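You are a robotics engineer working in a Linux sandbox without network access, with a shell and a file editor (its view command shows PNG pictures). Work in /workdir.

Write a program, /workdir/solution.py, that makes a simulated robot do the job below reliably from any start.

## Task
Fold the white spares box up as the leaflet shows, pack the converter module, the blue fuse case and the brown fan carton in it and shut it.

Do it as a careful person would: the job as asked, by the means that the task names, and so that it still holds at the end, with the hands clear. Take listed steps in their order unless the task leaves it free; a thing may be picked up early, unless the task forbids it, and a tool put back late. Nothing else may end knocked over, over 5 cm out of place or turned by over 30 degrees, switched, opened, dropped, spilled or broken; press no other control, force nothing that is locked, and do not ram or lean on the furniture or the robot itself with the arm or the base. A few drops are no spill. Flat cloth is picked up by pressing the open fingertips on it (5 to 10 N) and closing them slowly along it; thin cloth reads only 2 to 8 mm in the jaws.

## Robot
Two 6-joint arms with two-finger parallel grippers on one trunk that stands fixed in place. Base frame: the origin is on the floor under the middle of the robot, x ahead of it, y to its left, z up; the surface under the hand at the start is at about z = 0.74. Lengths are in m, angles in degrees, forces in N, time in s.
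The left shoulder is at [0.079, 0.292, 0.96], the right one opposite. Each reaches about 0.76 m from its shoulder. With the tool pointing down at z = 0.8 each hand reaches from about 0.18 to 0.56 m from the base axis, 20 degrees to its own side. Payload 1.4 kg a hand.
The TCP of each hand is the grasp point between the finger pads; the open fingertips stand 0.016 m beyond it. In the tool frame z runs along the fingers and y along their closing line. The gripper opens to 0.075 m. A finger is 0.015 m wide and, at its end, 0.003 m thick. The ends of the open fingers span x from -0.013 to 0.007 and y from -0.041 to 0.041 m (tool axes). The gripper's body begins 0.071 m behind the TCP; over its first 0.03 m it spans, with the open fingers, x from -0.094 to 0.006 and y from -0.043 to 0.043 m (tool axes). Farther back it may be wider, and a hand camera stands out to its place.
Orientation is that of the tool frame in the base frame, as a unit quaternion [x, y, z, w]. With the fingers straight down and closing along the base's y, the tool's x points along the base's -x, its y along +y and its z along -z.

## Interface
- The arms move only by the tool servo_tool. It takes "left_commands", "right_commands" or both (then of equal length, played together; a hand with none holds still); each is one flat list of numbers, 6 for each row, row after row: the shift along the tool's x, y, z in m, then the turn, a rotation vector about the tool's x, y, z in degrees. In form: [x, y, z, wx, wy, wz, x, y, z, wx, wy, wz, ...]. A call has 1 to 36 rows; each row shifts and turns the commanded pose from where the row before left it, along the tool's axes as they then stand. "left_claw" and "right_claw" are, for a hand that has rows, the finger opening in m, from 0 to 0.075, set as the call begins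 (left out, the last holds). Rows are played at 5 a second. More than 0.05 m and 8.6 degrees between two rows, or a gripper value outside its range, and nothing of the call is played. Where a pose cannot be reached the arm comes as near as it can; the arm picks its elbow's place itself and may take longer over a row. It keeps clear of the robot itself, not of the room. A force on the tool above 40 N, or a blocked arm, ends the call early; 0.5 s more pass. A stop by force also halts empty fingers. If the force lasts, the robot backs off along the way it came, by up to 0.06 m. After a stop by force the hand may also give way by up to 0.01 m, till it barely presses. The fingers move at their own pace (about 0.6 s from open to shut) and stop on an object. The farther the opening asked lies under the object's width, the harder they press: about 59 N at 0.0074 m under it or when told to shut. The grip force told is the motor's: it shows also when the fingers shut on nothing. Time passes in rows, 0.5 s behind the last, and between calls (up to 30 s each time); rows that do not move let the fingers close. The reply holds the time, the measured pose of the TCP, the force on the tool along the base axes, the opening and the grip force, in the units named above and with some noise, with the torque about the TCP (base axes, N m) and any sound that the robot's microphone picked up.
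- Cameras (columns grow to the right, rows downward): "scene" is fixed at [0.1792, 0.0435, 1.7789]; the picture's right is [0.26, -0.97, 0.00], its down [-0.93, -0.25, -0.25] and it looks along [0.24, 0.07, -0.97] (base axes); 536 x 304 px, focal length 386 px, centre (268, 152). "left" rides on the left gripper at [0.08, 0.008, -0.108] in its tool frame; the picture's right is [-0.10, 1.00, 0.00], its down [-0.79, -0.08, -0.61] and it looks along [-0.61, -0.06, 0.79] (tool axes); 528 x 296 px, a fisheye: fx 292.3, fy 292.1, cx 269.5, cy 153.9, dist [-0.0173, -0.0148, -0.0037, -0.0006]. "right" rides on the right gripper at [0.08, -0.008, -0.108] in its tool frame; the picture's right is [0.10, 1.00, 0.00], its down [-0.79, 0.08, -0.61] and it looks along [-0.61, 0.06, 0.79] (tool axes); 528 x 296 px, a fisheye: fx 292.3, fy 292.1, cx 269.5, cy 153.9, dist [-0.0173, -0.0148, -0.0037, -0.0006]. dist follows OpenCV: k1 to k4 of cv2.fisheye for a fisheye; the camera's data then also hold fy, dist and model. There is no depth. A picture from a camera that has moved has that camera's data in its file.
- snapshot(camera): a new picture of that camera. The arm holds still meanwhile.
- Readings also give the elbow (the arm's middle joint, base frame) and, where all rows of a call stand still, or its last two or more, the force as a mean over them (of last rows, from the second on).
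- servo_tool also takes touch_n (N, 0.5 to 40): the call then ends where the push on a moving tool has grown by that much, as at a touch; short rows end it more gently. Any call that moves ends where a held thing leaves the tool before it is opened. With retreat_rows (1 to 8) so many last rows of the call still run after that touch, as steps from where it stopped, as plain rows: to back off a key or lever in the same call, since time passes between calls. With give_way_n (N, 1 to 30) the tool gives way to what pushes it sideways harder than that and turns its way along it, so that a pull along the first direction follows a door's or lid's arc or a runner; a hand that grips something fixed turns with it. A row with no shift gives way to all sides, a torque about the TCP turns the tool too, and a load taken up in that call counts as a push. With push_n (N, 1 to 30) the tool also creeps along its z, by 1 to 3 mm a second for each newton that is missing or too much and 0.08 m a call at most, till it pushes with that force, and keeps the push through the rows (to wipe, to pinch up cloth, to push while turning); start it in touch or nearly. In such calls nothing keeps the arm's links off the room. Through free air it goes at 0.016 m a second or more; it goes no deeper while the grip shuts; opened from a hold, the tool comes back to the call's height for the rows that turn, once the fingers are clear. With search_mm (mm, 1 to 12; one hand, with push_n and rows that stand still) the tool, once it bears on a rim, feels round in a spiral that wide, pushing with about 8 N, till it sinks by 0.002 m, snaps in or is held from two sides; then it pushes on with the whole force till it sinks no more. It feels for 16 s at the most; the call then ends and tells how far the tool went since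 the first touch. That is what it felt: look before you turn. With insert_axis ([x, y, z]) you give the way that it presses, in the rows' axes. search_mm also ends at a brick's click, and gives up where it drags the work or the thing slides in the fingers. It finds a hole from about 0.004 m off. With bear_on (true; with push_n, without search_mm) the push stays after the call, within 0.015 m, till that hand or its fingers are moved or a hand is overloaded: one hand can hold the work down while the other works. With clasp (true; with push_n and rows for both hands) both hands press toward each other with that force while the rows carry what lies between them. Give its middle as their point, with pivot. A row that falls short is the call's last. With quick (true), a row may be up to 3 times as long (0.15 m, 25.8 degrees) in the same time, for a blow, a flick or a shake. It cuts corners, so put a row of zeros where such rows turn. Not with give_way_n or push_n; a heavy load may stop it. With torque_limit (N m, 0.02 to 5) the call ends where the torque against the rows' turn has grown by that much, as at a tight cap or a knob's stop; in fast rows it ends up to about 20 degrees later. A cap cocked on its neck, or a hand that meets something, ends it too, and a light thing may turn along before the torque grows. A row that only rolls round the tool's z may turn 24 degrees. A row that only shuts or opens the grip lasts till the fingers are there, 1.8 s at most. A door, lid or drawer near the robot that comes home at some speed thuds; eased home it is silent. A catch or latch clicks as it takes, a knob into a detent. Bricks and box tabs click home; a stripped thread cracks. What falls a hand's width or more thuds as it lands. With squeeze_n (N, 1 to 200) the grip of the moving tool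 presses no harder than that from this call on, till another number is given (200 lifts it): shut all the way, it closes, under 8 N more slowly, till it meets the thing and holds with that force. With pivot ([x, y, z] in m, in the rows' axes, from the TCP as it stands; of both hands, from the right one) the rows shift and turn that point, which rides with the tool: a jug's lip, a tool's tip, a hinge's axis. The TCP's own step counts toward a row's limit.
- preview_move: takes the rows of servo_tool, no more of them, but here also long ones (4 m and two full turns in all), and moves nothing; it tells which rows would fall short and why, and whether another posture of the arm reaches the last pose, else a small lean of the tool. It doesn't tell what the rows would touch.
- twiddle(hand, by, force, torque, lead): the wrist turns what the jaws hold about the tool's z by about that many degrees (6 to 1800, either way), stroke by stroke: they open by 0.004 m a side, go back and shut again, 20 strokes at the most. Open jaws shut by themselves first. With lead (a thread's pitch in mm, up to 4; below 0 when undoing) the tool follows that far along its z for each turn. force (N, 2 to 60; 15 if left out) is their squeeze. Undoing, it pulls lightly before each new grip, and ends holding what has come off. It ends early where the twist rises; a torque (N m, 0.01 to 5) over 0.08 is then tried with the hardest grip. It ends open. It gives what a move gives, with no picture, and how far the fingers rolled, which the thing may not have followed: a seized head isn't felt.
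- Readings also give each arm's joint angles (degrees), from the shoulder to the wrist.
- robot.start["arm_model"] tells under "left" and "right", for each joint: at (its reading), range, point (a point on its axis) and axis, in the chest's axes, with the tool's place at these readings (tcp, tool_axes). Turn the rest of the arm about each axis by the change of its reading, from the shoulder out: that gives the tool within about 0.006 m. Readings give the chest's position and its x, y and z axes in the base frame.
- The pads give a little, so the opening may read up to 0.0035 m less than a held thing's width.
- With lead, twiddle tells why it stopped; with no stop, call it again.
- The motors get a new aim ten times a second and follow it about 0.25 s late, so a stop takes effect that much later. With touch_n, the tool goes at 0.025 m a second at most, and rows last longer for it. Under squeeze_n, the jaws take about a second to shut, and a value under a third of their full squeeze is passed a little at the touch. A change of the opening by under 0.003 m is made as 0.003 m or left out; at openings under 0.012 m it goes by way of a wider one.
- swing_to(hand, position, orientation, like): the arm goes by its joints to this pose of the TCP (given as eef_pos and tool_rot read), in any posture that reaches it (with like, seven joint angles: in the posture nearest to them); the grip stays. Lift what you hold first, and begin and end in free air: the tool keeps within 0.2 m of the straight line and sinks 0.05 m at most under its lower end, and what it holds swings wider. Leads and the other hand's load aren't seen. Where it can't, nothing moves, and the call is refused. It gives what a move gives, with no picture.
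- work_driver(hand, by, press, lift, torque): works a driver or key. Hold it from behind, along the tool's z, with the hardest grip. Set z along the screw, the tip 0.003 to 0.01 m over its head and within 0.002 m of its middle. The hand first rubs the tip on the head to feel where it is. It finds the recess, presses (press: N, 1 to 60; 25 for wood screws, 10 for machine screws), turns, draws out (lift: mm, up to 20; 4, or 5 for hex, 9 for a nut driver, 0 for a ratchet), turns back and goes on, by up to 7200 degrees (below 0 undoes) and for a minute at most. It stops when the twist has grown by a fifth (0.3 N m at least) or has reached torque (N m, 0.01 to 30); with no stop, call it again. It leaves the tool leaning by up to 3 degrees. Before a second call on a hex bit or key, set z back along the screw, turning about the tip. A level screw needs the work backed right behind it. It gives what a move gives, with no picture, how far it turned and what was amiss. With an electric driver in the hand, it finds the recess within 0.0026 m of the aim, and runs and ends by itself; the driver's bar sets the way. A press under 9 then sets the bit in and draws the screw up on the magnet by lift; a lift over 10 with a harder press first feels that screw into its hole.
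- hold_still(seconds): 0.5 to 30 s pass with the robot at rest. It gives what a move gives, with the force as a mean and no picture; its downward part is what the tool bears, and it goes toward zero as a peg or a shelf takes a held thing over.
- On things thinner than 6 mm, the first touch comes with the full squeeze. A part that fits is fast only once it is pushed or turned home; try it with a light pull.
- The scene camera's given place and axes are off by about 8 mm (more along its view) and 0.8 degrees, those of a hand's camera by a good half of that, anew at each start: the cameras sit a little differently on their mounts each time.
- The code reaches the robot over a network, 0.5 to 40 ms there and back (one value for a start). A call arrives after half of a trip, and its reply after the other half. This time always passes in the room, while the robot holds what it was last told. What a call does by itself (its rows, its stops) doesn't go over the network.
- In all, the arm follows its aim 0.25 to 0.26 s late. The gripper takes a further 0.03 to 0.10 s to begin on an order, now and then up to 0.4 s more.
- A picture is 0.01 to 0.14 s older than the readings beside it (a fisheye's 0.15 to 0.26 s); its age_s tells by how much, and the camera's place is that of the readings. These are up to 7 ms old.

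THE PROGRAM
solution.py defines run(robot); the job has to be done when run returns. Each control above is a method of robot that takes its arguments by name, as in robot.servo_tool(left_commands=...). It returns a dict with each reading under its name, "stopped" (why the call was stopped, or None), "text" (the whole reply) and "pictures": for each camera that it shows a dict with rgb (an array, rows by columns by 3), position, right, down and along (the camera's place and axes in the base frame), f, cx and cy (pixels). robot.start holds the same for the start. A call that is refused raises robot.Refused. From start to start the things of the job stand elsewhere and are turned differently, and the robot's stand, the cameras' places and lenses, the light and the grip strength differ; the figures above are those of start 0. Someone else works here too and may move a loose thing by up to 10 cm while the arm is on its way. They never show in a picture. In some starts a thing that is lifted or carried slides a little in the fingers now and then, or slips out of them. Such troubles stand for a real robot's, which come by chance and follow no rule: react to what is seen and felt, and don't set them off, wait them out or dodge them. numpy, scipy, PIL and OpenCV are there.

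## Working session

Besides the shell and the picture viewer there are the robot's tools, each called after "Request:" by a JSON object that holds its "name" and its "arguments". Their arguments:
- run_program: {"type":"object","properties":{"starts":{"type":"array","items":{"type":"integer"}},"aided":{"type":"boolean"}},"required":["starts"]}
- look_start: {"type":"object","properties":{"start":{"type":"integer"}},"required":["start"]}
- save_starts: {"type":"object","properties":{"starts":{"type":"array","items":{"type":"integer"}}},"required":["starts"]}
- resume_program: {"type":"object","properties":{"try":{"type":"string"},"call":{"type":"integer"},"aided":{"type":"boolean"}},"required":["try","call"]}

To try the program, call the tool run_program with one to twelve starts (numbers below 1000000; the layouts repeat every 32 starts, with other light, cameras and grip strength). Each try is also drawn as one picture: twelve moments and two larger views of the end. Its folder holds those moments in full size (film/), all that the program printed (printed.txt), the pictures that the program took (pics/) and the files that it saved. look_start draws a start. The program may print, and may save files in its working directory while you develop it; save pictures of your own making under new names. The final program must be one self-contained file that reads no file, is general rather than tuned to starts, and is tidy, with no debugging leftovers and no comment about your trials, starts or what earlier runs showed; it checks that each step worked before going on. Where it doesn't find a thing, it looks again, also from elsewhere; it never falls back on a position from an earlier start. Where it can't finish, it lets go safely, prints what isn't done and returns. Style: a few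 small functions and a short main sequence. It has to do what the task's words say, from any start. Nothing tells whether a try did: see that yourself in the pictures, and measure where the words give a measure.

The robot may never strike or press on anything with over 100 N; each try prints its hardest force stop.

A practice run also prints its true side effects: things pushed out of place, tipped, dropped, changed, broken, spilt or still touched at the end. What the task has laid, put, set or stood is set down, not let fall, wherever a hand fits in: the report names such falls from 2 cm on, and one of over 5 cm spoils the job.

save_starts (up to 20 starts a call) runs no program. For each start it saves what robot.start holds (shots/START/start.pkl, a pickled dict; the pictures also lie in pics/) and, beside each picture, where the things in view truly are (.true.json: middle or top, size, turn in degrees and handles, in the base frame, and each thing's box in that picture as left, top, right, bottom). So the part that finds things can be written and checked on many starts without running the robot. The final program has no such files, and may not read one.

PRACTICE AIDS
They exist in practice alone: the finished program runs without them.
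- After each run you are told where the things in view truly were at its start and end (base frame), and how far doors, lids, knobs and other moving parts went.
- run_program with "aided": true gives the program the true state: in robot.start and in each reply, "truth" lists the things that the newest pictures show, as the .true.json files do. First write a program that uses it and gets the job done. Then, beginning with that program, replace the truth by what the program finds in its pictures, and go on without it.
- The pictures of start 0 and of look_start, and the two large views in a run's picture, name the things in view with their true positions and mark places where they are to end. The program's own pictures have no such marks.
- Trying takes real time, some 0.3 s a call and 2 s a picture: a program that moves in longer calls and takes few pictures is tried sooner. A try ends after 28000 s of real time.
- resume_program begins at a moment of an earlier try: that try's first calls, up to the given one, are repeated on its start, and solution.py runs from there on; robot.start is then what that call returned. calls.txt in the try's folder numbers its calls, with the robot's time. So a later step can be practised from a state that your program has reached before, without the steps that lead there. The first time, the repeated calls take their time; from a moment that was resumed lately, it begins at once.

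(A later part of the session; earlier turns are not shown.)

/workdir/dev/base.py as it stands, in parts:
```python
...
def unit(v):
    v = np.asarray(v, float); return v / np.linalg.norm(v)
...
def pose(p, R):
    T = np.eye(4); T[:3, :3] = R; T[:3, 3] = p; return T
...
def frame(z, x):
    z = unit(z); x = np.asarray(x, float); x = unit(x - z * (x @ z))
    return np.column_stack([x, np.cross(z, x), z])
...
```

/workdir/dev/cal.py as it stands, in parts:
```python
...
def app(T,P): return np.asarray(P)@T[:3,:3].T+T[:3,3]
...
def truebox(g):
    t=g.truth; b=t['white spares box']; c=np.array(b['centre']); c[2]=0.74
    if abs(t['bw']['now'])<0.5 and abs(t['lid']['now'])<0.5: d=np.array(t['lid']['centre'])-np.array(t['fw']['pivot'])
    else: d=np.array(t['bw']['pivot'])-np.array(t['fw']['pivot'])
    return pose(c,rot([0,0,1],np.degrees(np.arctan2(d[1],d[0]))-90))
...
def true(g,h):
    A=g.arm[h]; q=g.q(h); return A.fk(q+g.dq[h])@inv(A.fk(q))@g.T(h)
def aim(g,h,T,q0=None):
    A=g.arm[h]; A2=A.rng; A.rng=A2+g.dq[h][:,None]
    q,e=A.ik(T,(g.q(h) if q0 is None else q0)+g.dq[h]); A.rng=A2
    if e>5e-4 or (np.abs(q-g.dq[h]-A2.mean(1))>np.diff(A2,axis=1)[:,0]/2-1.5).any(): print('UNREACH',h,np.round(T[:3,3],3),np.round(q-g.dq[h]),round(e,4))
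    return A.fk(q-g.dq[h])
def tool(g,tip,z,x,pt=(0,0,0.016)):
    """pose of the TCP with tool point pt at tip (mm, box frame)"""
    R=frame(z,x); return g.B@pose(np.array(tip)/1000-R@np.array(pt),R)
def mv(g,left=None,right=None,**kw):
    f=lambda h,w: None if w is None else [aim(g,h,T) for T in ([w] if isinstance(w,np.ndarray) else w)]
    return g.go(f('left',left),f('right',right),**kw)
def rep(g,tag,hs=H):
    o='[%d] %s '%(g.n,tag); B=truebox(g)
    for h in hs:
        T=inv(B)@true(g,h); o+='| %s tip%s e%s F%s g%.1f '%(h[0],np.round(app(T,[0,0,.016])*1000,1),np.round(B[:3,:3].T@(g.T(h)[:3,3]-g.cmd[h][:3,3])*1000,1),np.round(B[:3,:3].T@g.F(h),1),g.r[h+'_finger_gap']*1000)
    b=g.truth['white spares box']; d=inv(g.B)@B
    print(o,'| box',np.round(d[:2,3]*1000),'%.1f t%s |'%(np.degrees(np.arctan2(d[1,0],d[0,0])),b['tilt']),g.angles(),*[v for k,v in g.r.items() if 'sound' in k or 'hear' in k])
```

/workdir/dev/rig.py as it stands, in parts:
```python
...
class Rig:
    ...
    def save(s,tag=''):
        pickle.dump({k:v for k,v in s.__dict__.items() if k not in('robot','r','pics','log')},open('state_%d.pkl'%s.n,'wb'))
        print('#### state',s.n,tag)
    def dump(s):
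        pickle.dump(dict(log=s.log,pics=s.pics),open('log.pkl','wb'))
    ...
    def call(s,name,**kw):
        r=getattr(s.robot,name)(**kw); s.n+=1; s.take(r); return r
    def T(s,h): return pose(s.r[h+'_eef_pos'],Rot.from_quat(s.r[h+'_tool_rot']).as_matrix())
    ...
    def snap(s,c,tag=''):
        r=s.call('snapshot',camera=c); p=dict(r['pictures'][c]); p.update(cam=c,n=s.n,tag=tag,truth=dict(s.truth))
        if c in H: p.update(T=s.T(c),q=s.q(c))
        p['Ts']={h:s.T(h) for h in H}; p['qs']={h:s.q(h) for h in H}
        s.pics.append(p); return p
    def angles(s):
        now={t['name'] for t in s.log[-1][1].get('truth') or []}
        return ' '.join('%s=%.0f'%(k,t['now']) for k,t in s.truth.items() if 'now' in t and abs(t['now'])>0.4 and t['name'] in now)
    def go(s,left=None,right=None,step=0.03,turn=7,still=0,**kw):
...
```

```bash
cd /workdir; cat > dev/stiff.py <<'E'
from cal import *
st=pickle.load(open('shots/0/start.pkl','rb'))
for h,run,ns in [('left','008_start0',(28,29,30,31,33)),('right','008_start0',(28,29,31)),('left','006_start0',(26,30,34,38,42,46,50,54))]:
    A=Arm(st['arm_model'][h],np.array(st['chest position']))
    for n,r,c in pickle.load(open('runs/%s/log.pkl'%run,'rb'))['log']:
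        if n not in ns: continue
        q=np.array(r[h+'_joint angles'])[[0,1,3,4,5,6]]; T,J=A.jac(q)
        Tm=pose(r[h+'_eef_pos'],Rot.from_quat(r[h+'_tool_rot']).as_matrix())
        qc,e=A.ik(c[h],q); qm,e=A.ik(Tm,q)
        tau=J.T@np.r_[r.get(h+'_mean force',r[h+'_force']),r[h+'_ft_torque']]
        print(h[0],n,np.round(qm-qc,2),np.round(tau,2),np.round(tau/np.radians(qm-qc)),r[h+'_ft_torque'])
E
python3 dev/stiff.py
```

```text
l 28 [ 0.12 -0.96 -0.33  1.14 -0.12  0.42] [ 0.1  -0.03  0.18  0.14 -0.03 -0.  ] [ 45.   2. -31.   7.  16.  -0.] [0.01, 0.04, -0.02]
l 29 [ 0.25 -1.65 -0.09  1.73  0.1   0.37] [ 0.87 -1.47  0.12  0.34  0.13  0.06] [202.  51. -78.  11.  81.  10.] [0.01, 0.04, 0.03]
l 30 [ 1.54 -2.11  0.64  2.92 -0.11  1.13] [ 2.02 -2.25  0.45  0.62 -0.33  0.22] [ 75.  61.  40.  12. 167.  11.] [-0.16, 0.05, -0.03]
l 31 [ 1.91 -2.5   0.74  4.68 -1.08  1.4 ] [ 2.51 -3.2   0.42  0.93 -0.33  0.23] [75. 73. 33. 11. 18.  9.] [-0.15, 0.16, -0.05]
l 33 [ 0.27 -0.77  0.51  1.31 -0.98  0.68] [ 0.25 -0.06  0.08  0.06 -0.12  0.02] [54.  4.  9.  3.  7.  2.] [0.0, 0.01, -0.01]
r 28 [-0.22 -0.36 -0.26  0.35  0.06  0.28] [-0.09 -0.26 -0.05  0.04  0.07 -0.02] [22. 41. 12.  6. 66. -3.] [-0.05, -0.03, -0.02]
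r 29 [-0.14 -2.07 -0.53  1.06  0.08  0.23] [-0.7  -2.12 -0.61  0.1   0.16  0.01] [281.  59.  66.   6. 119.   1.] [-0.1, 0.06, -0.04]
r 31 [-0.18 -2.08 -0.37  0.76 -0.03  0.19] [-0.35 -1.97 -0.38  0.19  0.08  0.  ] [ 112.   54.   59.   14. -139.    1.] [-0.08, -0.02, -0.04]
l 26 [-0.06 -1.11 -0.3   1.29 -0.29  0.25] [-0.05 -1.33 -0.11  0.59 -0.06 -0.01] [44. 69. 21. 26. 11. -2.] [-0.05, 0.01, 0.01]
l 30 [ 0.15 -1.46 -0.52  1.82  0.03  0.06] [ 0.23 -1.62 -0.4   0.28 -0.09 -0.02] [  88.   64.   43.    9. -181.  -20.] [0.0, 0.11, -0.03]
l 34 [-0.06 -1.6  -0.19 -0.41 -0.03  0.18] [ 0.08 -1.55 -0.56 -0.29  0.06 -0.08] [ -83.   55.  167.   41. -144.  -26.] [0.05, 0.01, -0.05]
l 38 [ 0.25 -0.97 -0.67  1.58  0.21  0.12] [ 0.16 -1.05  0.13  0.77 -0.08 -0.01] [ 37.  62. -11.  28. -22.  -7.] [0.0, -0.05, -0.02]
l 42 [ 0.24 -1.27 -0.17  1.06  0.45  0.41] [-0.13 -1.19 -0.53  0.16 -0.12  0.04] [-32.  53. 179.   9. -15.   5.] [0.03, 0.03, -0.01]
l 46 [ 0.07 -0.7  -0.55  1.68 -0.19  0.11] [ 0.13 -0.7   0.48  0.67 -0.3   0.07] [ 99.  57. -50.  23.  89.  37.] [0.01, -0.05, -0.01]
l 50 [ 0.1  -0.92  0.34  0.79 -0.49  0.3 ] [ 0.43 -0.37  0.57  0.6  -0.34  0.12] [238.  23.  96.  44.  40.  24.] [-0.01, 0.0, -0.01]
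l 54 [ 0.   -1.05 -0.78  1.81 -0.19  0.22] [ 0.25 -1.49 -0.3   0.5   0.18 -0.04] [3725.   81.   22.   16.  -53.  -10.] [-0.05, 0.01, 0.03]
```

```bash
cd /workdir; python3 - <<'E'
s=open('/workdir/dev/cal.py').read()
s=s.replace("""def aim(g,h,T,q0=None):
""","""KP=np.array([80,80,80,10,10,10.])
def aim(g,h,T,q0=None):
    F=None
    if isinstance(T,tuple): T,F=T
""").replace("""    return A.fk(q-g.dq[h])
""","""    if F is not None:
        F=g.B[:3,:3]@F; J=A.jac(q)[1]; q=q+np.degrees(J.T@np.r_[F,np.cross(T[:3,2]*0.016,F)]/KP)
    return A.fk(q-g.dq[h])
""").replace("([w] if isinstance(w,np.ndarray) else w)]","(w if isinstance(w,list) else [w])]")
open('/workdir/dev/cal.py','w').write(s)
E
cat > solution.py <<'E'
import sys; sys.path.insert(0,'/workdir/dev')
from cal import *
def run(robot):
    g=Rig(robot,'/workdir/runs/006_start0/state_24.pkl'); g.n=26
    try: main(g)
    finally: g.dump()
def arc(a,r,off=0):
    a=np.radians(a); return [-101.5-r*np.cos(a)-off*np.sin(a),20,1.5+r*np.sin(a)-off*np.cos(a)]
def main(g):
    g.cmd=pickle.load(open('/workdir/runs/008_start0/log.pkl','rb'))['log'][2][2]
    zr=unit([0.25,0.55,-1]); R=lambda z:tool(g,[0,-60,z],zr,[-0.5,-1,0])
    g.B=truebox(g)
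    zl=unit([0.45,0,-1]); L=lambda p,z=zl:tool(g,p,z,[0,1,0])
    mv(g,left=L([-170,20,50]),right=R(50))
    mv(g,left=L([-163,20,12]),right=R(12))
    mv(g,left=(L([-163,20,0]),[0,0,-2]),right=(R(4),[0,0,-12]),step=0.008,still=1); rep(g,'down')
    g.B=truebox(g)
    for F in ([1,0,-1],[3,0,-1],[4,0,0],[4,0,1],[4,0,2]):
        mv(g,left=(L([-157,20,0]),F),step=0.005,still=1); rep(g,'edge %s'%F,['left'])
    g.snap('left'); 
    for a in (5,10,20,30,45):
        mv(g,left=(L(arc(a,55-a/4)),[3*(1-a/45),0,1]),step=0.004,still=1); rep(g,'arc %d'%a,['left'])
    g.snap('scene')
    g.save('45')
    for top in (60,90,120):
        mv(g,left=[L(arc(a,42,3)) for a in range(45,top+1,15)],step=0.01,still=2); rep(g,'arc %d'%top,['left'])
        mv(g,left=[L(arc(a,42,3)) for a in range(top,14,-15)],step=0.01,still=2); rep(g,'back',['left'])
    g.call('hold_still',seconds=10); rep(g,'wait',['left'])
    g.snap('scene')
E
```

```text
(no output)
```

Request:
{"name": "resume_program", "arguments": {"try": "008_start0", "call": 26, "aided": true}}

```text
start 0: the program ran to its end; ended at 84 s after 23 calls; force stops 0; side effects: sp box is still touched; picture: runs/009_start0/film.png
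truly, at the start (base frame, m): white spares box middle [0.415, 0.133, 0.741], turned -5.0 degrees; converter module middle [0.571, -0.081, 0.749], turned -130.0 degrees; white spares box inside top [0.415, 0.135, 0.743], turned -5.0 degrees; blue fuse case middle [0.406, -0.308, 0.749], turned -120.0 degrees; brown fan carton middle [0.434, -0.145, 0.749], turned 18.0 degrees; white spares box left side middle [0.287, 0.144, 0.741], turned to 0.0 degrees (shut 90.0, open 0.0); white spares box back wall middle [0.424, 0.241, 0.741], turned to -0.0 degrees (shut 90.0, open 0.0); white spares box left back ear middle [0.297, 0.251, 0.741], turned to 0.0 degrees (shut 90.0, open 0.0); white spares box front wall middle [0.406, 0.025, 0.741], turned to -0.0 degrees (shut 90.0, open 0.0); white spares box left front ear middle [0.278, 0.037, 0.741], turned to -0.0 degrees (shut 90.0, open 0.0); white spares box wall top middle [0.403, -0.005, 0.741], turned to -0.0 degrees (shut 90.0, open 0.0); white spares box right side middle [0.543, 0.122, 0.741], turned to 0.0 degrees (shut 90.0, open 0.0); white spares box lid middle [0.433, 0.344, 0.741], turned to 0.0 degrees (shut 90.0, open 0.0); white spares box left lid wing middle [0.317, 0.357, 0.741], turned to 0.0 degrees (shut 90.0, open 0.0); white spares box right back ear middle [0.552, 0.229, 0.741], turned to 0.0 degrees (shut 90.0, open 0.0); white spares box inner wall middle [0.4, -0.034, 0.741], turned to -0.0 degrees (shut 90.0, open 0.0)
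truly, at the end (base frame, m): white spares box middle [0.433, 0.13, 0.741], turned -5.0 degrees; converter module middle [0.571, -0.081, 0.749], turned -130.0 degrees; white spares box inside top [0.434, 0.132, 0.743], turned -5.0 degrees; blue fuse case middle [0.406, -0.308, 0.749], turned -120.0 degrees; brown fan carton middle [0.434, -0.145, 0.749], turned 18.0 degrees; white spares box front wall middle [0.424, 0.022, 0.742], turned to 0.0 degrees (shut 90.0, open 0.0); white spares box left side middle [0.306, 0.141, 0.741], turned to 0.0 degrees (shut 90.0, open 0.0); white spares box wall top middle [0.422, -0.008, 0.742], turned to -0.0 degrees (shut 90.0, open 0.0); white spares box left back ear middle [0.315, 0.248, 0.742], turned to 0.1 degrees (shut 90.0, open 0.0); white spares box inner wall middle [0.419, -0.037, 0.742], turned to -0.0 degrees (shut 90.0, open 0.0); white spares box left front ear middle [0.297, 0.034, 0.742], turned to 0.0 degrees (shut 90.0, open 0.0); white spares box right front ear middle [0.552, 0.012, 0.742], turned to 0.0 degrees (shut 90.0, open 0.0); white spares box right side middle [0.561, 0.119, 0.742], turned to 0.0 degrees (shut 90.0, open 0.0); white spares box back wall middle [0.443, 0.238, 0.742], turned to -0.0 degrees (shut 90.0, open 0.0); white spares box left lid wing middle [0.335, 0.354, 0.742], turned to 0.0 degrees (shut 90.0, open 0.0); white spares box right back ear middle [0.57, 0.226, 0.742], turned to 0.0 degrees (shut 90.0, open 0.0)
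truly, parts that move: white spares box left side turns from 90 (shut) to 0 (open) degrees: 0 at the start, 0 to 0 on the way, 0 at the end; white spares box back wall turns from 90 (shut) to 0 (open) degrees: -0 at the start, -0 to -0 on the way, -0 at the end; white spares box left back ear turns from 90 (shut) to 0 (open) degrees: 0 at the start, 0 to 0.1 on the way, 0.1 at the end; white spares box front wall turns from 90 (shut) to 0 (open) degrees: -0 at the start, -0 to -0 on the way, 0 at the end; white spares box left front ear turns from 90 (shut) to 0 (open) degrees: -0 at the start, -0 to -0 on the way, 0 at the end; white spares box wall top turns from 90 (shut) to 0 (open) degrees: -0 at the start, -0 to -0 on the way, -0 at the end; white spares box right side turns from 90 (shut) to 0 (open) degrees: 0 at the start, 0 to 0 on the way, 0 at the end; white spares box lid turns from 90 (shut) to 0 (open) degrees: 0 at the start, 0 to 0 on the way, 0 at the end
[29] down | l tip[-166.5   20.6    1.4] e[ 1.2 -0.7  4.6] F[-2.9  0.7  5.2] g0.0 | r tip[ -8.  -70.7  -1.6] e[28.3 36.2 49.8] F[-0.5 -1.4 12.8] g0.0  | box [0. 0.] -0.0 t0 | 
[30] edge [1, 0, -1] | l tip[-156.9   19.1    2.3] e[-2.7  1.2  1.3] F[-1.5 -0.  -0.3] g0.0  | box [0. 0.] -0.0 t0 | 
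[31] edge [3, 0, -1] | l tip[-156.   20.    2.] e[-11.8   7.2  -4.5] F[-3.   0.6  1.8] g0.0  | box [0. 0.] -0.0 t0 | 
[32] edge [4, 0, 0] | l tip[-155.2   20.8    2.3] e[-18.1  11.   -9. ] F[-3.8  0.6  0.6] g0.0  | box [0. 0.] -0.0 t0 | 
[33] edge [4, 0, 1] | l tip[-155.1   20.4    3. ] e[-19.2  11.2 -10.1] F[-3.1 -0.1 -0.5] g0.0  | box [1. 0.] -0.0 t0 | 
[34] edge [4, 0, 2] | l tip[-139.9   12.1   10.9] e[-7.7  3.3 -4.1] F[-0.3  0.5 -0.5] g0.0  | box [1. 0.] 0.2 t0 | 
[36] arc 5 | l tip[-141.5   13.8   15.8] e[-2.4  1.1  0.4] F[-0.4 -0.5 -0.8] g0.0  | box [1. 0.] 0.2 t0 | 
[37] arc 10 | l tip[-141.7   15.6   19.1] e[-2.7  2.   0.1] F[-0.2  0.5 -0.7] g0.0  | box [1. 0.] 0.2 t0 | 
[38] arc 20 | l tip[-139.9   17.2   25.3] e[-2.1  1.8  0.1] F[-0.8 -0.1 -0.1] g0.0  | box [1. 0.] 0.2 t0 | 
[39] arc 30 | l tip[-137.3   17.7   29.6] e[-2.   0.6 -0.5] F[ 0.3  0.  -0.7] g0.0  | box [1. 0.] 0.2 t0 | 
[40] arc 45 | l tip[-132.1   20.9   33.5] e[-1.5  1.3 -1. ] F[ 1.   0.2 -1.2] g0.0  | box [1. 0.] 0.2 t0 | 
#### state 41 45
[42] arc 60 | l tip[-128.    19.3   35.9] e[-1.7  0.7 -0.5] F[-0.5 -0.2 -0.8] g0.0  | box [1. 0.] -0.6 t0 | 
[43] back | l tip[-144.2   18.    11.7] e[-0.1 -0.4  2.1] F[0.3 0.3 0.9] g0.0  | box [1. 0.] -0.6 t0 | 
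[44] arc 90 | l tip[-107.    19.3   45.5] e[-1.4  0.5  1.9] F[-1.5  1.2  0.2] g0.0  | box [1. 0.] -0.6 t0 | 
[45] back | l tip[-143.7   18.1   11.4] e[ 0.4 -0.4  1.8] F[ 0.8 -0.3  0.7] g0.0  | box [1. 0.] -0.6 t0 | 
[46] arc 120 | l tip[-85.4  19.9  41.9] e[-1.1  0.8  2.4] F[-1.7  0.7  0.4] g0.0  | box [1. 0.] -0.6 t0 | 
[47] back | l tip[-143.7   17.9   12.7] e[ 0.5 -0.5  3.1] F[0.2 0.2 0.8] g0.0  | box [1. 0.] -0.6 t0 | 
[48] wait | l tip[-144.    18.    12.5] e[ 0.2 -0.4  2.9] F[0.1 0.2 0.7] g0.0  | box [1. 0.] -0.6 t0 |
```

```bash
cd /workdir; sed -i "s/'%s=%.0f'%(k,t\['now'\]) for k,t in s.truth.items() if 'now' in t and abs(t\['now'\])>0.4/'%s=%.1f'%(k,t['now']) for k,t in s.truth.items() if 'now' in t and abs(t['now'])>0.15/" dev/rig.py
cat > solution.py <<'E'
import sys; sys.path.insert(0,'/workdir/dev')
from cal import *
def run(robot):
    g=Rig(robot,'/workdir/runs/006_start0/state_24.pkl'); g.n=26
    try: main(g)
    finally: g.dump()
def arc(a,r,off=0):
    a=np.radians(a); return [-101.5-r*np.cos(a)-off*np.sin(a),20,1.5+r*np.sin(a)-off*np.cos(a)]
def main(g):
    g.cmd=pickle.load(open('/workdir/runs/008_start0/log.pkl','rb'))['log'][2][2]
    zr=unit([0.25,0.55,-1]); R=lambda z:tool(g,[10,-60,z],zr,[-0.5,-1,0])
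    g.B=truebox(g)
    zl=unit([0.14,0,-1]); L=lambda p,z=zl:tool(g,p,z,[0,1,0],(0,-0.0375*np.sign(frame(z,[0,1,0])[0,1]),0.0154))
    mv(g,left=L([-170,20,50]),right=R(50),left_claw=0.075)
    mv(g,left=L([-161,20,12]),right=R(12))
    mv(g,right=R(0)); mv(g,right=(R(4),[0,0,-18]),step=0.02); g.B=truebox(g)
    mv(g,left=(L([-161,20,0]),[0,0,-2]),step=0.008,still=1); rep(g,'down')
    for F in ([2,0,-2],[5,0,-2],[7,0,-1],[7,0,0],[7,0,1],[7,0,2],[7,0,3],[7,0,4]):
        mv(g,left=(L([-155,20,0]),F),step=0.005,still=1); rep(g,'edge %s'%F,['left'])
        if F==[7,0,-1]: g.snap('left')
    g.snap('left'); g.snap('scene')
E
```

```text
(no output)
```

Request:
{"name": "resume_program", "arguments": {"try": "008_start0", "call": 26, "aided": true}}

```text
start 0: the program crashed; ended at 40 s after 1 calls; force stops 0; side effects: none; picture: runs/010_start0/film.png
truly, at the start (base frame, m): white spares box middle [0.415, 0.133, 0.741], turned -5.0 degrees; converter module middle [0.571, -0.081, 0.749], turned -130.0 degrees; white spares box inside top [0.415, 0.135, 0.743], turned -5.0 degrees; blue fuse case middle [0.406, -0.308, 0.749], turned -120.0 degrees; brown fan carton middle [0.434, -0.145, 0.749], turned 18.0 degrees; white spares box left side middle [0.287, 0.144, 0.741], turned to 0.0 degrees (shut 90.0, open 0.0); white spares box back wall middle [0.424, 0.241, 0.741], turned to -0.0 degrees (shut 90.0, open 0.0); white spares box left back ear middle [0.297, 0.251, 0.741], turned to 0.0 degrees (shut 90.0, open 0.0); white spares box front wall middle [0.406, 0.025, 0.741], turned to -0.0 degrees (shut 90.0, open 0.0); white spares box left front ear middle [0.278, 0.037, 0.741], turned to -0.0 degrees (shut 90.0, open 0.0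); white spares box wall top middle [0.403, -0.005, 0.741], turned to -0.0 degrees (shut 90.0, open 0.0); white spares box right side middle [0.543, 0.122, 0.741], turned to 0.0 degrees (shut 90.0, open 0.0); white spares box lid middle [0.433, 0.344, 0.741], turned to 0.0 degrees (shut 90.0, open 0.0); white spares box left lid wing middle [0.317, 0.357, 0.741], turned to 0.0 degrees (shut 90.0, open 0.0); white spares box right back ear middle [0.552, 0.229, 0.741], turned to 0.0 degrees (shut 90.0, open 0.0); white spares box inner wall middle [0.4, -0.034, 0.741], turned to -0.0 degrees (shut 90.0, open 0.0)
truly, at the end (base frame, m): white spares box middle [0.432, 0.13, 0.741], turned -4.0 degrees; converter module middle [0.571, -0.081, 0.749], turned -130.0 degrees; white spares box inside top [0.432, 0.132, 0.743], turned -4.0 degrees; blue fuse case middle [0.406, -0.308, 0.749], turned -120.0 degrees; brown fan carton middle [0.434, -0.145, 0.749], turned 18.0 degrees; white spares box left side middle [0.304, 0.139, 0.742], turned to 0.0 degrees (shut 90.0, open 0.0); white spares box left back ear middle [0.312, 0.247, 0.742], turned to 0.1 degrees (shut 90.0, open 0.0); white spares box inner wall middle [0.42, -0.037, 0.742], turned to -0.0 degrees (shut 90.0, open 0.0); white spares box wall top middle [0.422, -0.008, 0.742], turned to -0.0 degrees (shut 90.0, open 0.0); white spares box back wall middle [0.439, 0.238, 0.742], turned to 0.0 degrees (shut 90.0, open 0.0); white spares box front wall middle [0.424, 0.022, 0.742], turned to 0.0 degrees (shut 90.0, open 0.0); white spares box left front ear middle [0.296, 0.032, 0.742], turned to 0.0 degrees (shut 90.0, open 0.0); white spares box left lid wing middle [0.33, 0.353, 0.742], turned to 0.0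 degrees (shut 90.0, open 0.0); white spares box right front ear middle [0.552, 0.014, 0.742], turned to 0.0 degrees (shut 90.0, open 0.0); white spares box lid middle [0.447, 0.341, 0.742], turned to -0.0 degrees (shut 90.0, open 0.0); white spares box right side middle [0.56, 0.121, 0.742], turned to 0.0 degrees (shut 90.0, open 0.0)
truly, parts that move: white spares box left side turns from 90 (shut) to 0 (open) degrees: 0 at the start, 0 to 0 on the way, 0 at the end; white spares box back wall turns from 90 (shut) to 0 (open) degrees: -0 at the start, -0 to -0 on the way, 0 at the end; white spares box left back ear turns from 90 (shut) to 0 (open) degrees: 0 at the start, 0 to 0.1 on the way, 0.1 at the end; white spares box front wall turns from 90 (shut) to 0 (open) degrees: -0 at the start, -0 to -0 on the way, 0 at the end; white spares box left front ear turns from 90 (shut) to 0 (open) degrees: -0 at the start, -0 to -0 on the way, 0 at the end; white spares box wall top turns from 90 (shut) to 0 (open) degrees: -0 at the start, -0 to -0 on the way, -0 at the end; white spares box right side turns from 90 (shut) to 0 (open) degrees: 0 at the start, 0 to 0 on the way, 0 at the end; white spares box lid turns from 90 (shut) to 0 (open) degrees: 0 at the start, 0 to 0 on the way, -0 at the end
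STOP  ['left : row 9 (row 9: the arm would meet the other arm; short by 0.012 m and 6.0 degrees)', 'right: row 9 (row 9: the arm would meet the other arm; short by 0.009 m and 2.0 degrees)']
Traceback (most recent call last):
  File "solution.py", line 5, in run
    try: main(g)
         ~~~~^^^
  File "solution.py", line 14, in main
    mv(g,left=L([-170,20,50]),right=R(50),left_claw=0.075)
    ~~^^^^^^^^^^^^^^^^^^^^^^^^^^^^^^^^^^^^^^^^^^^^^^^^^^^^
  File "/workdir/dev/cal.py", line 83, in mv
    return g.go(f('left',left),f('right',right),**kw)
           ~~~~^^^^^^^^^^^^^^^^^^^^^^^^^^^^^^^^^^^^^^
  File "/workdir/dev/rig.py", line 78, in go
    if short and getattr(s,'strict',True): raise RuntimeError('short')
                                           ^^^^^^^^^^^^^^^^^^^^^^^^^^^
RuntimeError: short
```

```bash
cd /workdir; sed -i 's/zr=unit(\[0.25,0.55,-1\]); R=lambda z:tool(g,\[10,-60,z\]/zr=unit([0.2,0.8,-1]); R=lambda z:tool(g,[0,-65,z]/; s/L(\[-170,20,50\]),right=R(50)/L([-170,60,50]),right=R(50)/; s/L(\[-161,20,/L([-161,60,/g; s/L(\[-155,20,/L([-155,60,/' solution.py; sed -i 's/^    mv(g,left=L(\[-170,60,50\]),right=R(50),left_claw=0.075)/    mv(g,left=L([-170,60,50]),left_claw=0.075); mv(g,right=R(50))/' solution.py; grep -n "L(\[" solution.py | cut -c1-120
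```

```text
14:    mv(g,left=L([-170,60,50]),left_claw=0.075); mv(g,right=R(50))
15:    mv(g,left=L([-161,60,12]),right=R(12))
17:    mv(g,left=(L([-161,60,0]),[0,0,-2]),step=0.008,still=1); rep(g,'down')
19:        mv(g,left=(L([-155,60,0]),F),step=0.005,still=1); rep(g,'edge %s'%F,['left'])
```

Request:
{"name": "resume_program", "arguments": {"try": "008_start0", "call": 26, "aided": true}}

```text
start 0: the program ran to its end; ended at 58 s after 17 calls; force stops 0; side effects: sp box is still touched; sp box left side is still touched; picture: runs/011_start0/film.png
truly, at the start (base frame, m): white spares box middle [0.415, 0.133, 0.741], turned -5.0 degrees; converter module middle [0.571, -0.081, 0.749], turned -130.0 degrees; white spares box inside top [0.415, 0.135, 0.743], turned -5.0 degrees; blue fuse case middle [0.406, -0.308, 0.749], turned -120.0 degrees; brown fan carton middle [0.434, -0.145, 0.749], turned 18.0 degrees; white spares box left side middle [0.287, 0.144, 0.741], turned to 0.0 degrees (shut 90.0, open 0.0); white spares box back wall middle [0.424, 0.241, 0.741], turned to -0.0 degrees (shut 90.0, open 0.0); white spares box left back ear middle [0.297, 0.251, 0.741], turned to 0.0 degrees (shut 90.0, open 0.0); white spares box front wall middle [0.406, 0.025, 0.741], turned to -0.0 degrees (shut 90.0, open 0.0); white spares box left front ear middle [0.278, 0.037, 0.741], turned to -0.0 degrees (shut 90.0, open 0.0); white spares box wall top middle [0.403, -0.005, 0.741], turned to -0.0 degrees (shut 90.0, open 0.0); white spares box right side middle [0.543, 0.122, 0.741], turned to 0.0 degrees (shut 90.0, open 0.0); white spares box lid middle [0.433, 0.344, 0.741], turned to 0.0 degrees (shut 90.0, open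 0.0); white spares box left lid wing middle [0.317, 0.357, 0.741], turned to 0.0 degrees (shut 90.0, open 0.0); white spares box right back ear middle [0.552, 0.229, 0.741], turned to 0.0 degrees (shut 90.0, open 0.0); white spares box inner wall middle [0.4, -0.034, 0.741], turned to -0.0 degrees (shut 90.0, open 0.0)
truly, at the end (base frame, m): white spares box middle [0.439, 0.126, 0.742], turned -8.0 degrees; converter module middle [0.571, -0.081, 0.749], turned -130.0 degrees; white spares box inside top [0.439, 0.128, 0.743], turned -8.0 degrees; blue fuse case middle [0.406, -0.308, 0.749], turned -120.0 degrees; brown fan carton middle [0.434, -0.145, 0.749], turned 18.0 degrees; white spares box front wall middle [0.425, 0.019, 0.742], turned to 0.1 degrees (shut 90.0, open 0.0); white spares box left back ear middle [0.326, 0.25, 0.743], turned to 0.1 degrees (shut 90.0, open 0.0); white spares box wall top middle [0.421, -0.011, 0.742], turned to -0.0 degrees (shut 90.0, open 0.0); white spares box left side middle [0.312, 0.143, 0.743], turned to 2.7 degrees (shut 90.0, open 0.0); white spares box inner wall middle [0.417, -0.04, 0.742], turned to -0.0 degrees (shut 90.0, open 0.0); white spares box left front ear middle [0.298, 0.037, 0.743], turned to 0.0 degrees (shut 90.0, open 0.0); white spares box back wall middle [0.453, 0.234, 0.742], turned to -0.1 degrees (shut 90.0, open 0.0); white spares box right front ear middle [0.552, 0.003, 0.742], turned to 0.1 degrees (shut 90.0, open 0.0); white spares box left lid wing middle [0.351, 0.354, 0.742], turned to 0.0 degrees (shut 90.0, open 0.0); white spares box right side middle [0.566, 0.109, 0.742], turned to 0.0 degrees (shut 90.0, open 0.0); white spares box lid middle [0.467, 0.336, 0.742],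 turned to 0.1 degrees (shut 90.0, open 0.0)
truly, parts that move: white spares box left side turns from 90 (shut) to 0 (open) degrees: 0 at the start, 0 to 2.7 on the way, 2.7 at the end; white spares box back wall turns from 90 (shut) to 0 (open) degrees: -0 at the start, -0.1 to -0 on the way, -0.1 at the end; white spares box left back ear turns from 90 (shut) to 0 (open) degrees: 0 at the start, 0 to 0.1 on the way, 0.1 at the end; white spares box front wall turns from 90 (shut) to 0 (open) degrees: -0 at the start, -0 to 0.1 on the way, 0.1 at the end; white spares box left front ear turns from 90 (shut) to 0 (open) degrees: -0 at the start, -0 to -0 on the way, 0 at the end; white spares box wall top turns from 90 (shut) to 0 (open) degrees: -0 at the start, -0 to -0 on the way, -0 at the end; white spares box right side turns from 90 (shut) to 0 (open) degrees: 0 at the start, 0 to 0 on the way, 0 at the end; white spares box lid turns from 90 (shut) to 0 (open) degrees: 0 at the start, 0 to 0.1 on the way, 0.1 at the end
[32] down | l tip[-129.    60.     4.4] e[-1.1 -0.1  2.3] F[-1.7  0.6  3.4] g74.2 | r tip[ -2.5 -68.   -4.1] e[54.4 72.8 75.8] F[ 2.1  2.2 14. ] g0.0  | box [0. 0.] -0.0 t0 | 
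[33] edge [2, 0, -2] | l tip[-116.7   58.6    5.4] e[-10.9   3.4  -1.3] F[-2.3 -0.3  0.6] g74.6  | box [0. 0.] -0.0 t0 | 
[34] edge [5, 0, -2] | l tip[-115.1   59.7    5.9] e[-32.4  11.4  -9.9] F[-5.7  1.1  1.6] g74.6  | box [0. 0.] -0.0 t0 | 
[35] edge [7, 0, -1] | l tip[-114.3   61.1    7.1] e[-44.5  17.2 -17.5] F[-5.1  1.4 -0.9] g74.9  | box [ 3. -2.] -1.6 t0 | 
[37] edge [7, 0, 0] | l tip[-113.9   60.5    8. ] e[-44.6  17.3 -18.3] F[-5.1  1.2 -0.3] g74.9  | box [ 4. -2.] -2.2 t0 | sL=0.3
[38] edge [7, 0, 1] | l tip[-114.4   60.9    8.6] e[-45.3  17.3 -19.4] F[-4.8  0.8 -0.9] g74.9  | box [ 5. -3.] -2.7 t0 | sL=0.7
[39] edge [7, 0, 2] | l tip[-114.3   61.7    9.1] e[-46.   18.1 -20.8] F[-4.7  1.9 -1.5] g74.9  | box [ 6. -3.] -2.7 t0 | sL=1.0
[40] edge [7, 0, 3] | l tip[-113.8   62.1   10.5] e[-46.7  18.1 -21.2] F[-5.6  2.1 -0.9] g74.9  | box [ 6. -4.] -3.4 t0 | sL=2.0
[41] edge [7, 0, 4] | l tip[-114.2   62.2   11.3] e[-47.7  18.3 -22.2] F[-5.   1.6 -1.4] g74.9  | box [ 7. -3.] -3.5 t0 | sL=2.7
```

```bash
cd /workdir; cat >> dev/cal.py <<'E'
def resume(robot,run,n,state='/workdir/runs/006_start0/state_24.pkl'):
    g=Rig(robot,state); g.n=n
    g.cmd=[c for k,r,c in pickle.load(open('/workdir/runs/%s/log.pkl'%run,'rb'))['log'] if k==n][-1]
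    return g
def rep(g,tag,hs=H):
    o='[%d] %s '%(g.n,tag); B=truebox(g)
    for h in hs:
        T=inv(B)@true(g,h); o+='| %s tip%s F%s g%.1f '%(h[0],np.round(app(T,getattr(g,'pt',{}).get(h,[0,0,.0154]))*1000,1),np.round(B[:3,:3].T@g.F(h),1),g.r[h+'_finger_gap']*1000)
    b=g.truth['white spares box']; d=inv(g.B)@B
    print(o,'| box',np.round(d[:2,3]*1000),'%.1f t%s |'%(np.degrees(np.arctan2(d[1,0],d[0,0])),b['tilt']),g.angles(),*[v for k,v in g.r.items() if 'sound' in k or 'hear' in k])
E
cat > solution.py <<'E'
import sys; sys.path.insert(0,'/workdir/dev')
from cal import *
def run(robot):
    g=resume(robot,'011_start0',41)
    try: main(g)
    finally: g.dump()
def arc(a,r,off=0):
    a=np.radians(a); return [-101.5-r*np.cos(a)-off*np.sin(a),60,1.5+r*np.sin(a)-off*np.cos(a)]
def main(g):
    g.B=truebox(g)
    zl=unit([0.14,0,-1]); pt=(0,-0.0375*np.sign(frame(zl,[0,1,0])[0,1]),0.0154); L=lambda p,z=zl:tool(g,p,z,[0,1,0],pt); g.pt={'left':pt}
    for a,f in [(8,5),(14,4.5),(20,4),(30,3),(45,2),(60,1)]:
        mv(g,left=(L(arc(a,53)),[f,0,2]),step=0.004,still=1); rep(g,'arc %d'%a,['left'])
    g.snap('left')
    for top in (60,90,110):
        mv(g,left=[L(arc(a,45,3)) for a in range(60,top+1,10)],step=0.01,still=2); rep(g,'arc %d'%top,['left'])
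        mv(g,left=[L(arc(a,45,3)) for a in range(top,19,-10)],step=0.01,still=2); rep(g,'back',['left'])
    g.call('hold_still',seconds=10); rep(g,'wait',['left'])
    g.snap('scene')
E
```

```text
(no output)
```

Request:
{"name": "resume_program", "arguments": {"try": "011_start0", "call": 41, "aided": true}}

```text
start 0: the program ran to its end; ended at 89 s after 15 calls; force stops 0; side effects: sp box is still touched; picture: runs/012_start0/film.png
truly, at the start (base frame, m): white spares box middle [0.415, 0.133, 0.741], turned -5.0 degrees; converter module middle [0.571, -0.081, 0.749], turned -130.0 degrees; white spares box inside top [0.415, 0.135, 0.743], turned -5.0 degrees; blue fuse case middle [0.406, -0.308, 0.749], turned -120.0 degrees; brown fan carton middle [0.434, -0.145, 0.749], turned 18.0 degrees; white spares box left side middle [0.287, 0.144, 0.741], turned to 0.0 degrees (shut 90.0, open 0.0); white spares box back wall middle [0.424, 0.241, 0.741], turned to -0.0 degrees (shut 90.0, open 0.0); white spares box left back ear middle [0.297, 0.251, 0.741], turned to 0.0 degrees (shut 90.0, open 0.0); white spares box front wall middle [0.406, 0.025, 0.741], turned to -0.0 degrees (shut 90.0, open 0.0); white spares box left front ear middle [0.278, 0.037, 0.741], turned to -0.0 degrees (shut 90.0, open 0.0); white spares box wall top middle [0.403, -0.005, 0.741], turned to -0.0 degrees (shut 90.0, open 0.0); white spares box right side middle [0.543, 0.122, 0.741], turned to 0.0 degrees (shut 90.0, open 0.0); white spares box lid middle [0.433, 0.344, 0.741], turned to 0.0 degrees (shut 90.0, open 0.0); white spares box left lid wing middle [0.317, 0.357, 0.741], turned to 0.0 degrees (shut 90.0, open 0.0); white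 spares box right back ear middle [0.552, 0.229, 0.741], turned to 0.0 degrees (shut 90.0, open 0.0); white spares box inner wall middle [0.4, -0.034, 0.741], turned to -0.0 degrees (shut 90.0, open 0.0)
truly, at the end (base frame, m): white spares box middle [0.44, 0.125, 0.742], turned -8.0 degrees; converter module middle [0.571, -0.081, 0.749], turned -130.0 degrees; white spares box inside top [0.441, 0.127, 0.743], turned -8.0 degrees; blue fuse case middle [0.406, -0.308, 0.749], turned -120.0 degrees; brown fan carton middle [0.434, -0.145, 0.749], turned 18.0 degrees; white spares box front wall middle [0.425, 0.018, 0.742], turned to 0.6 degrees (shut 90.0, open 0.0); white spares box left back ear middle [0.33, 0.251, 0.742], turned to 0.0 degrees (shut 90.0, open 0.0); white spares box wall top middle [0.42, -0.011, 0.742], turned to -0.0 degrees (shut 90.0, open 0.0); white spares box left side middle [0.314, 0.144, 0.742], turned to 0.1 degrees (shut 90.0, open 0.0); white spares box inner wall middle [0.416, -0.04, 0.742], turned to -0.0 degrees (shut 90.0, open 0.0); white spares box back wall middle [0.456, 0.232, 0.742], turned to -0.2 degrees (shut 90.0, open 0.0); white spares box left front ear middle [0.298, 0.038, 0.742], turned to 0.1 degrees (shut 90.0, open 0.0); white spares box right front ear middle [0.551, 0.0, 0.742], turned to 0.6 degrees (shut 90.0, open 0.0); white spares box left lid wing middle [0.356, 0.355, 0.742], turned to 0.0 degrees (shut 90.0, open 0.0); white spares box right side middle [0.567, 0.107, 0.742], turned to 0.0 degrees (shut 90.0, open 0.0); white spares box lid middle [0.471, 0.334, 0.741], turned to 0.1 degrees (shut 90.0, open 0.0)
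truly, parts that move: white spares box left side turns from 90 (shut) to 0 (open) degrees: 0 at the start, 0 to 6.6 on the way, 0.1 at the end; white spares box back wall turns from 90 (shut) to 0 (open) degrees: -0 at the start, -0.7 to -0 on the way, -0.2 at the end; white spares box left back ear turns from 90 (shut) to 0 (open) degrees: 0 at the start, 0 to 0.1 on the way, 0 at the end; white spares box front wall turns from 90 (shut) to 0 (open) degrees: -0 at the start, -0 to 0.6 on the way, 0.6 at the end; white spares box left front ear turns from 90 (shut) to 0 (open) degrees: -0 at the start, -0 to 0.2 on the way, 0.1 at the end; white spares box wall top turns from 90 (shut) to 0 (open) degrees: -0 at the start, -0 to -0 on the way, -0 at the end; white spares box right side turns from 90 (shut) to 0 (open) degrees: 0 at the start, 0 to 0 on the way, 0 at the end; white spares box lid turns from 90 (shut) to 0 (open) degrees: 0 at the start, 0 to 0.2 on the way, 0.1 at the end
[42] arc 8 | l tip[-150.2   60.8    9.2] F[-5.1  0.3 -2.5] g74.6  | box [1. 0.] -0.5 t0 | sL=6.6 bw=-0.7 fw=0.4 efR=0.4
[43] arc 14 | l tip[-115.9   49.8   24.6] F[ 0.5  0.3 -0.8] g74.2  | box [2. 0.] -0.6 t0 | bw=-0.2 fw=0.6 efL=0.2 lid=0.2 efR=0.6
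[44] arc 20 | l tip[-115.8   50.7   27.7] F[-0.2 -0.1 -0.2] g74.2  | box [2. 0.] -0.6 t0 | bw=-0.2 fw=0.6 efL=0.2 lid=0.2 efR=0.6
[45] arc 30 | l tip[-120.8   54.6   34.8] F[ 0.1  0.3 -0.6] g74.2  | box [ 2. -1.] -0.6 t0 | bw=-0.2 fw=0.6 efL=0.2 lid=0.2 efR=0.6
[46] arc 45 | l tip[-120.6   56.6   43.3] F[-1.1 -1.1 -0.9] g74.2  | box [ 2. -1.] -0.6 t0 | bw=-0.2 fw=0.6 efL=0.2 lid=0.2 efR=0.6
[47] arc 60 | l tip[-117.7   57.8   52.1] F[-0.7 -0.4 -0.4] g74.2  | box [ 2. -1.] -0.6 t0 | bw=-0.2 fw=0.6 efL=0.2 lid=0.2 efR=0.6
[49] arc 60 | l tip[-127.5   59.1   42. ] F[ 0.2 -0.2  1. ] g74.2  | box [ 2. -1.] -0.6 t0 | bw=-0.2 fw=0.6 efL=0.2 lid=0.2 efR=0.6
[50] back | l tip[-146.1   60.3   16.7] F[0.  0.1 0.9] g74.2  | box [ 2. -1.] -0.6 t0 | bw=-0.2 fw=0.6 efL=0.2 lid=0.2 efR=0.6
[51] arc 90 | l tip[-107.1   59.8   46.1] F[-1.9  0.6  0.3] g74.2  | box [ 2. -1.] -0.6 t0 | bw=-0.2 fw=0.6 efL=0.2 efR=0.6
[52] back | l tip[-145.8   59.6   16.1] F[0.1 0.5 0.8] g74.2  | box [ 2. -1.] -0.6 t0 | bw=-0.2 fw=0.6 efL=0.2 efR=0.6
[53] arc 110 | l tip[-90.5  61.   46.3] F[-1.8  0.5  0.3] g74.2  | box [ 1. -1.] -0.6 t0 | bw=-0.2 fw=0.6 efL=0.2 efR=0.6
[54] back | l tip[-144.9   59.4   16.7] F[ 0.4 -0.   0.7] g74.2  | box [ 1. -1.] -0.6 t0 | bw=-0.2 fw=0.6 efR=0.6
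[55] wait | l tip[-145.5   59.1   16.4] F[0.2 0.1 0.5] g74.2  | box [ 1. -1.] -0.8 t0 | bw=-0.2 fw=0.6 efR=0.6
```

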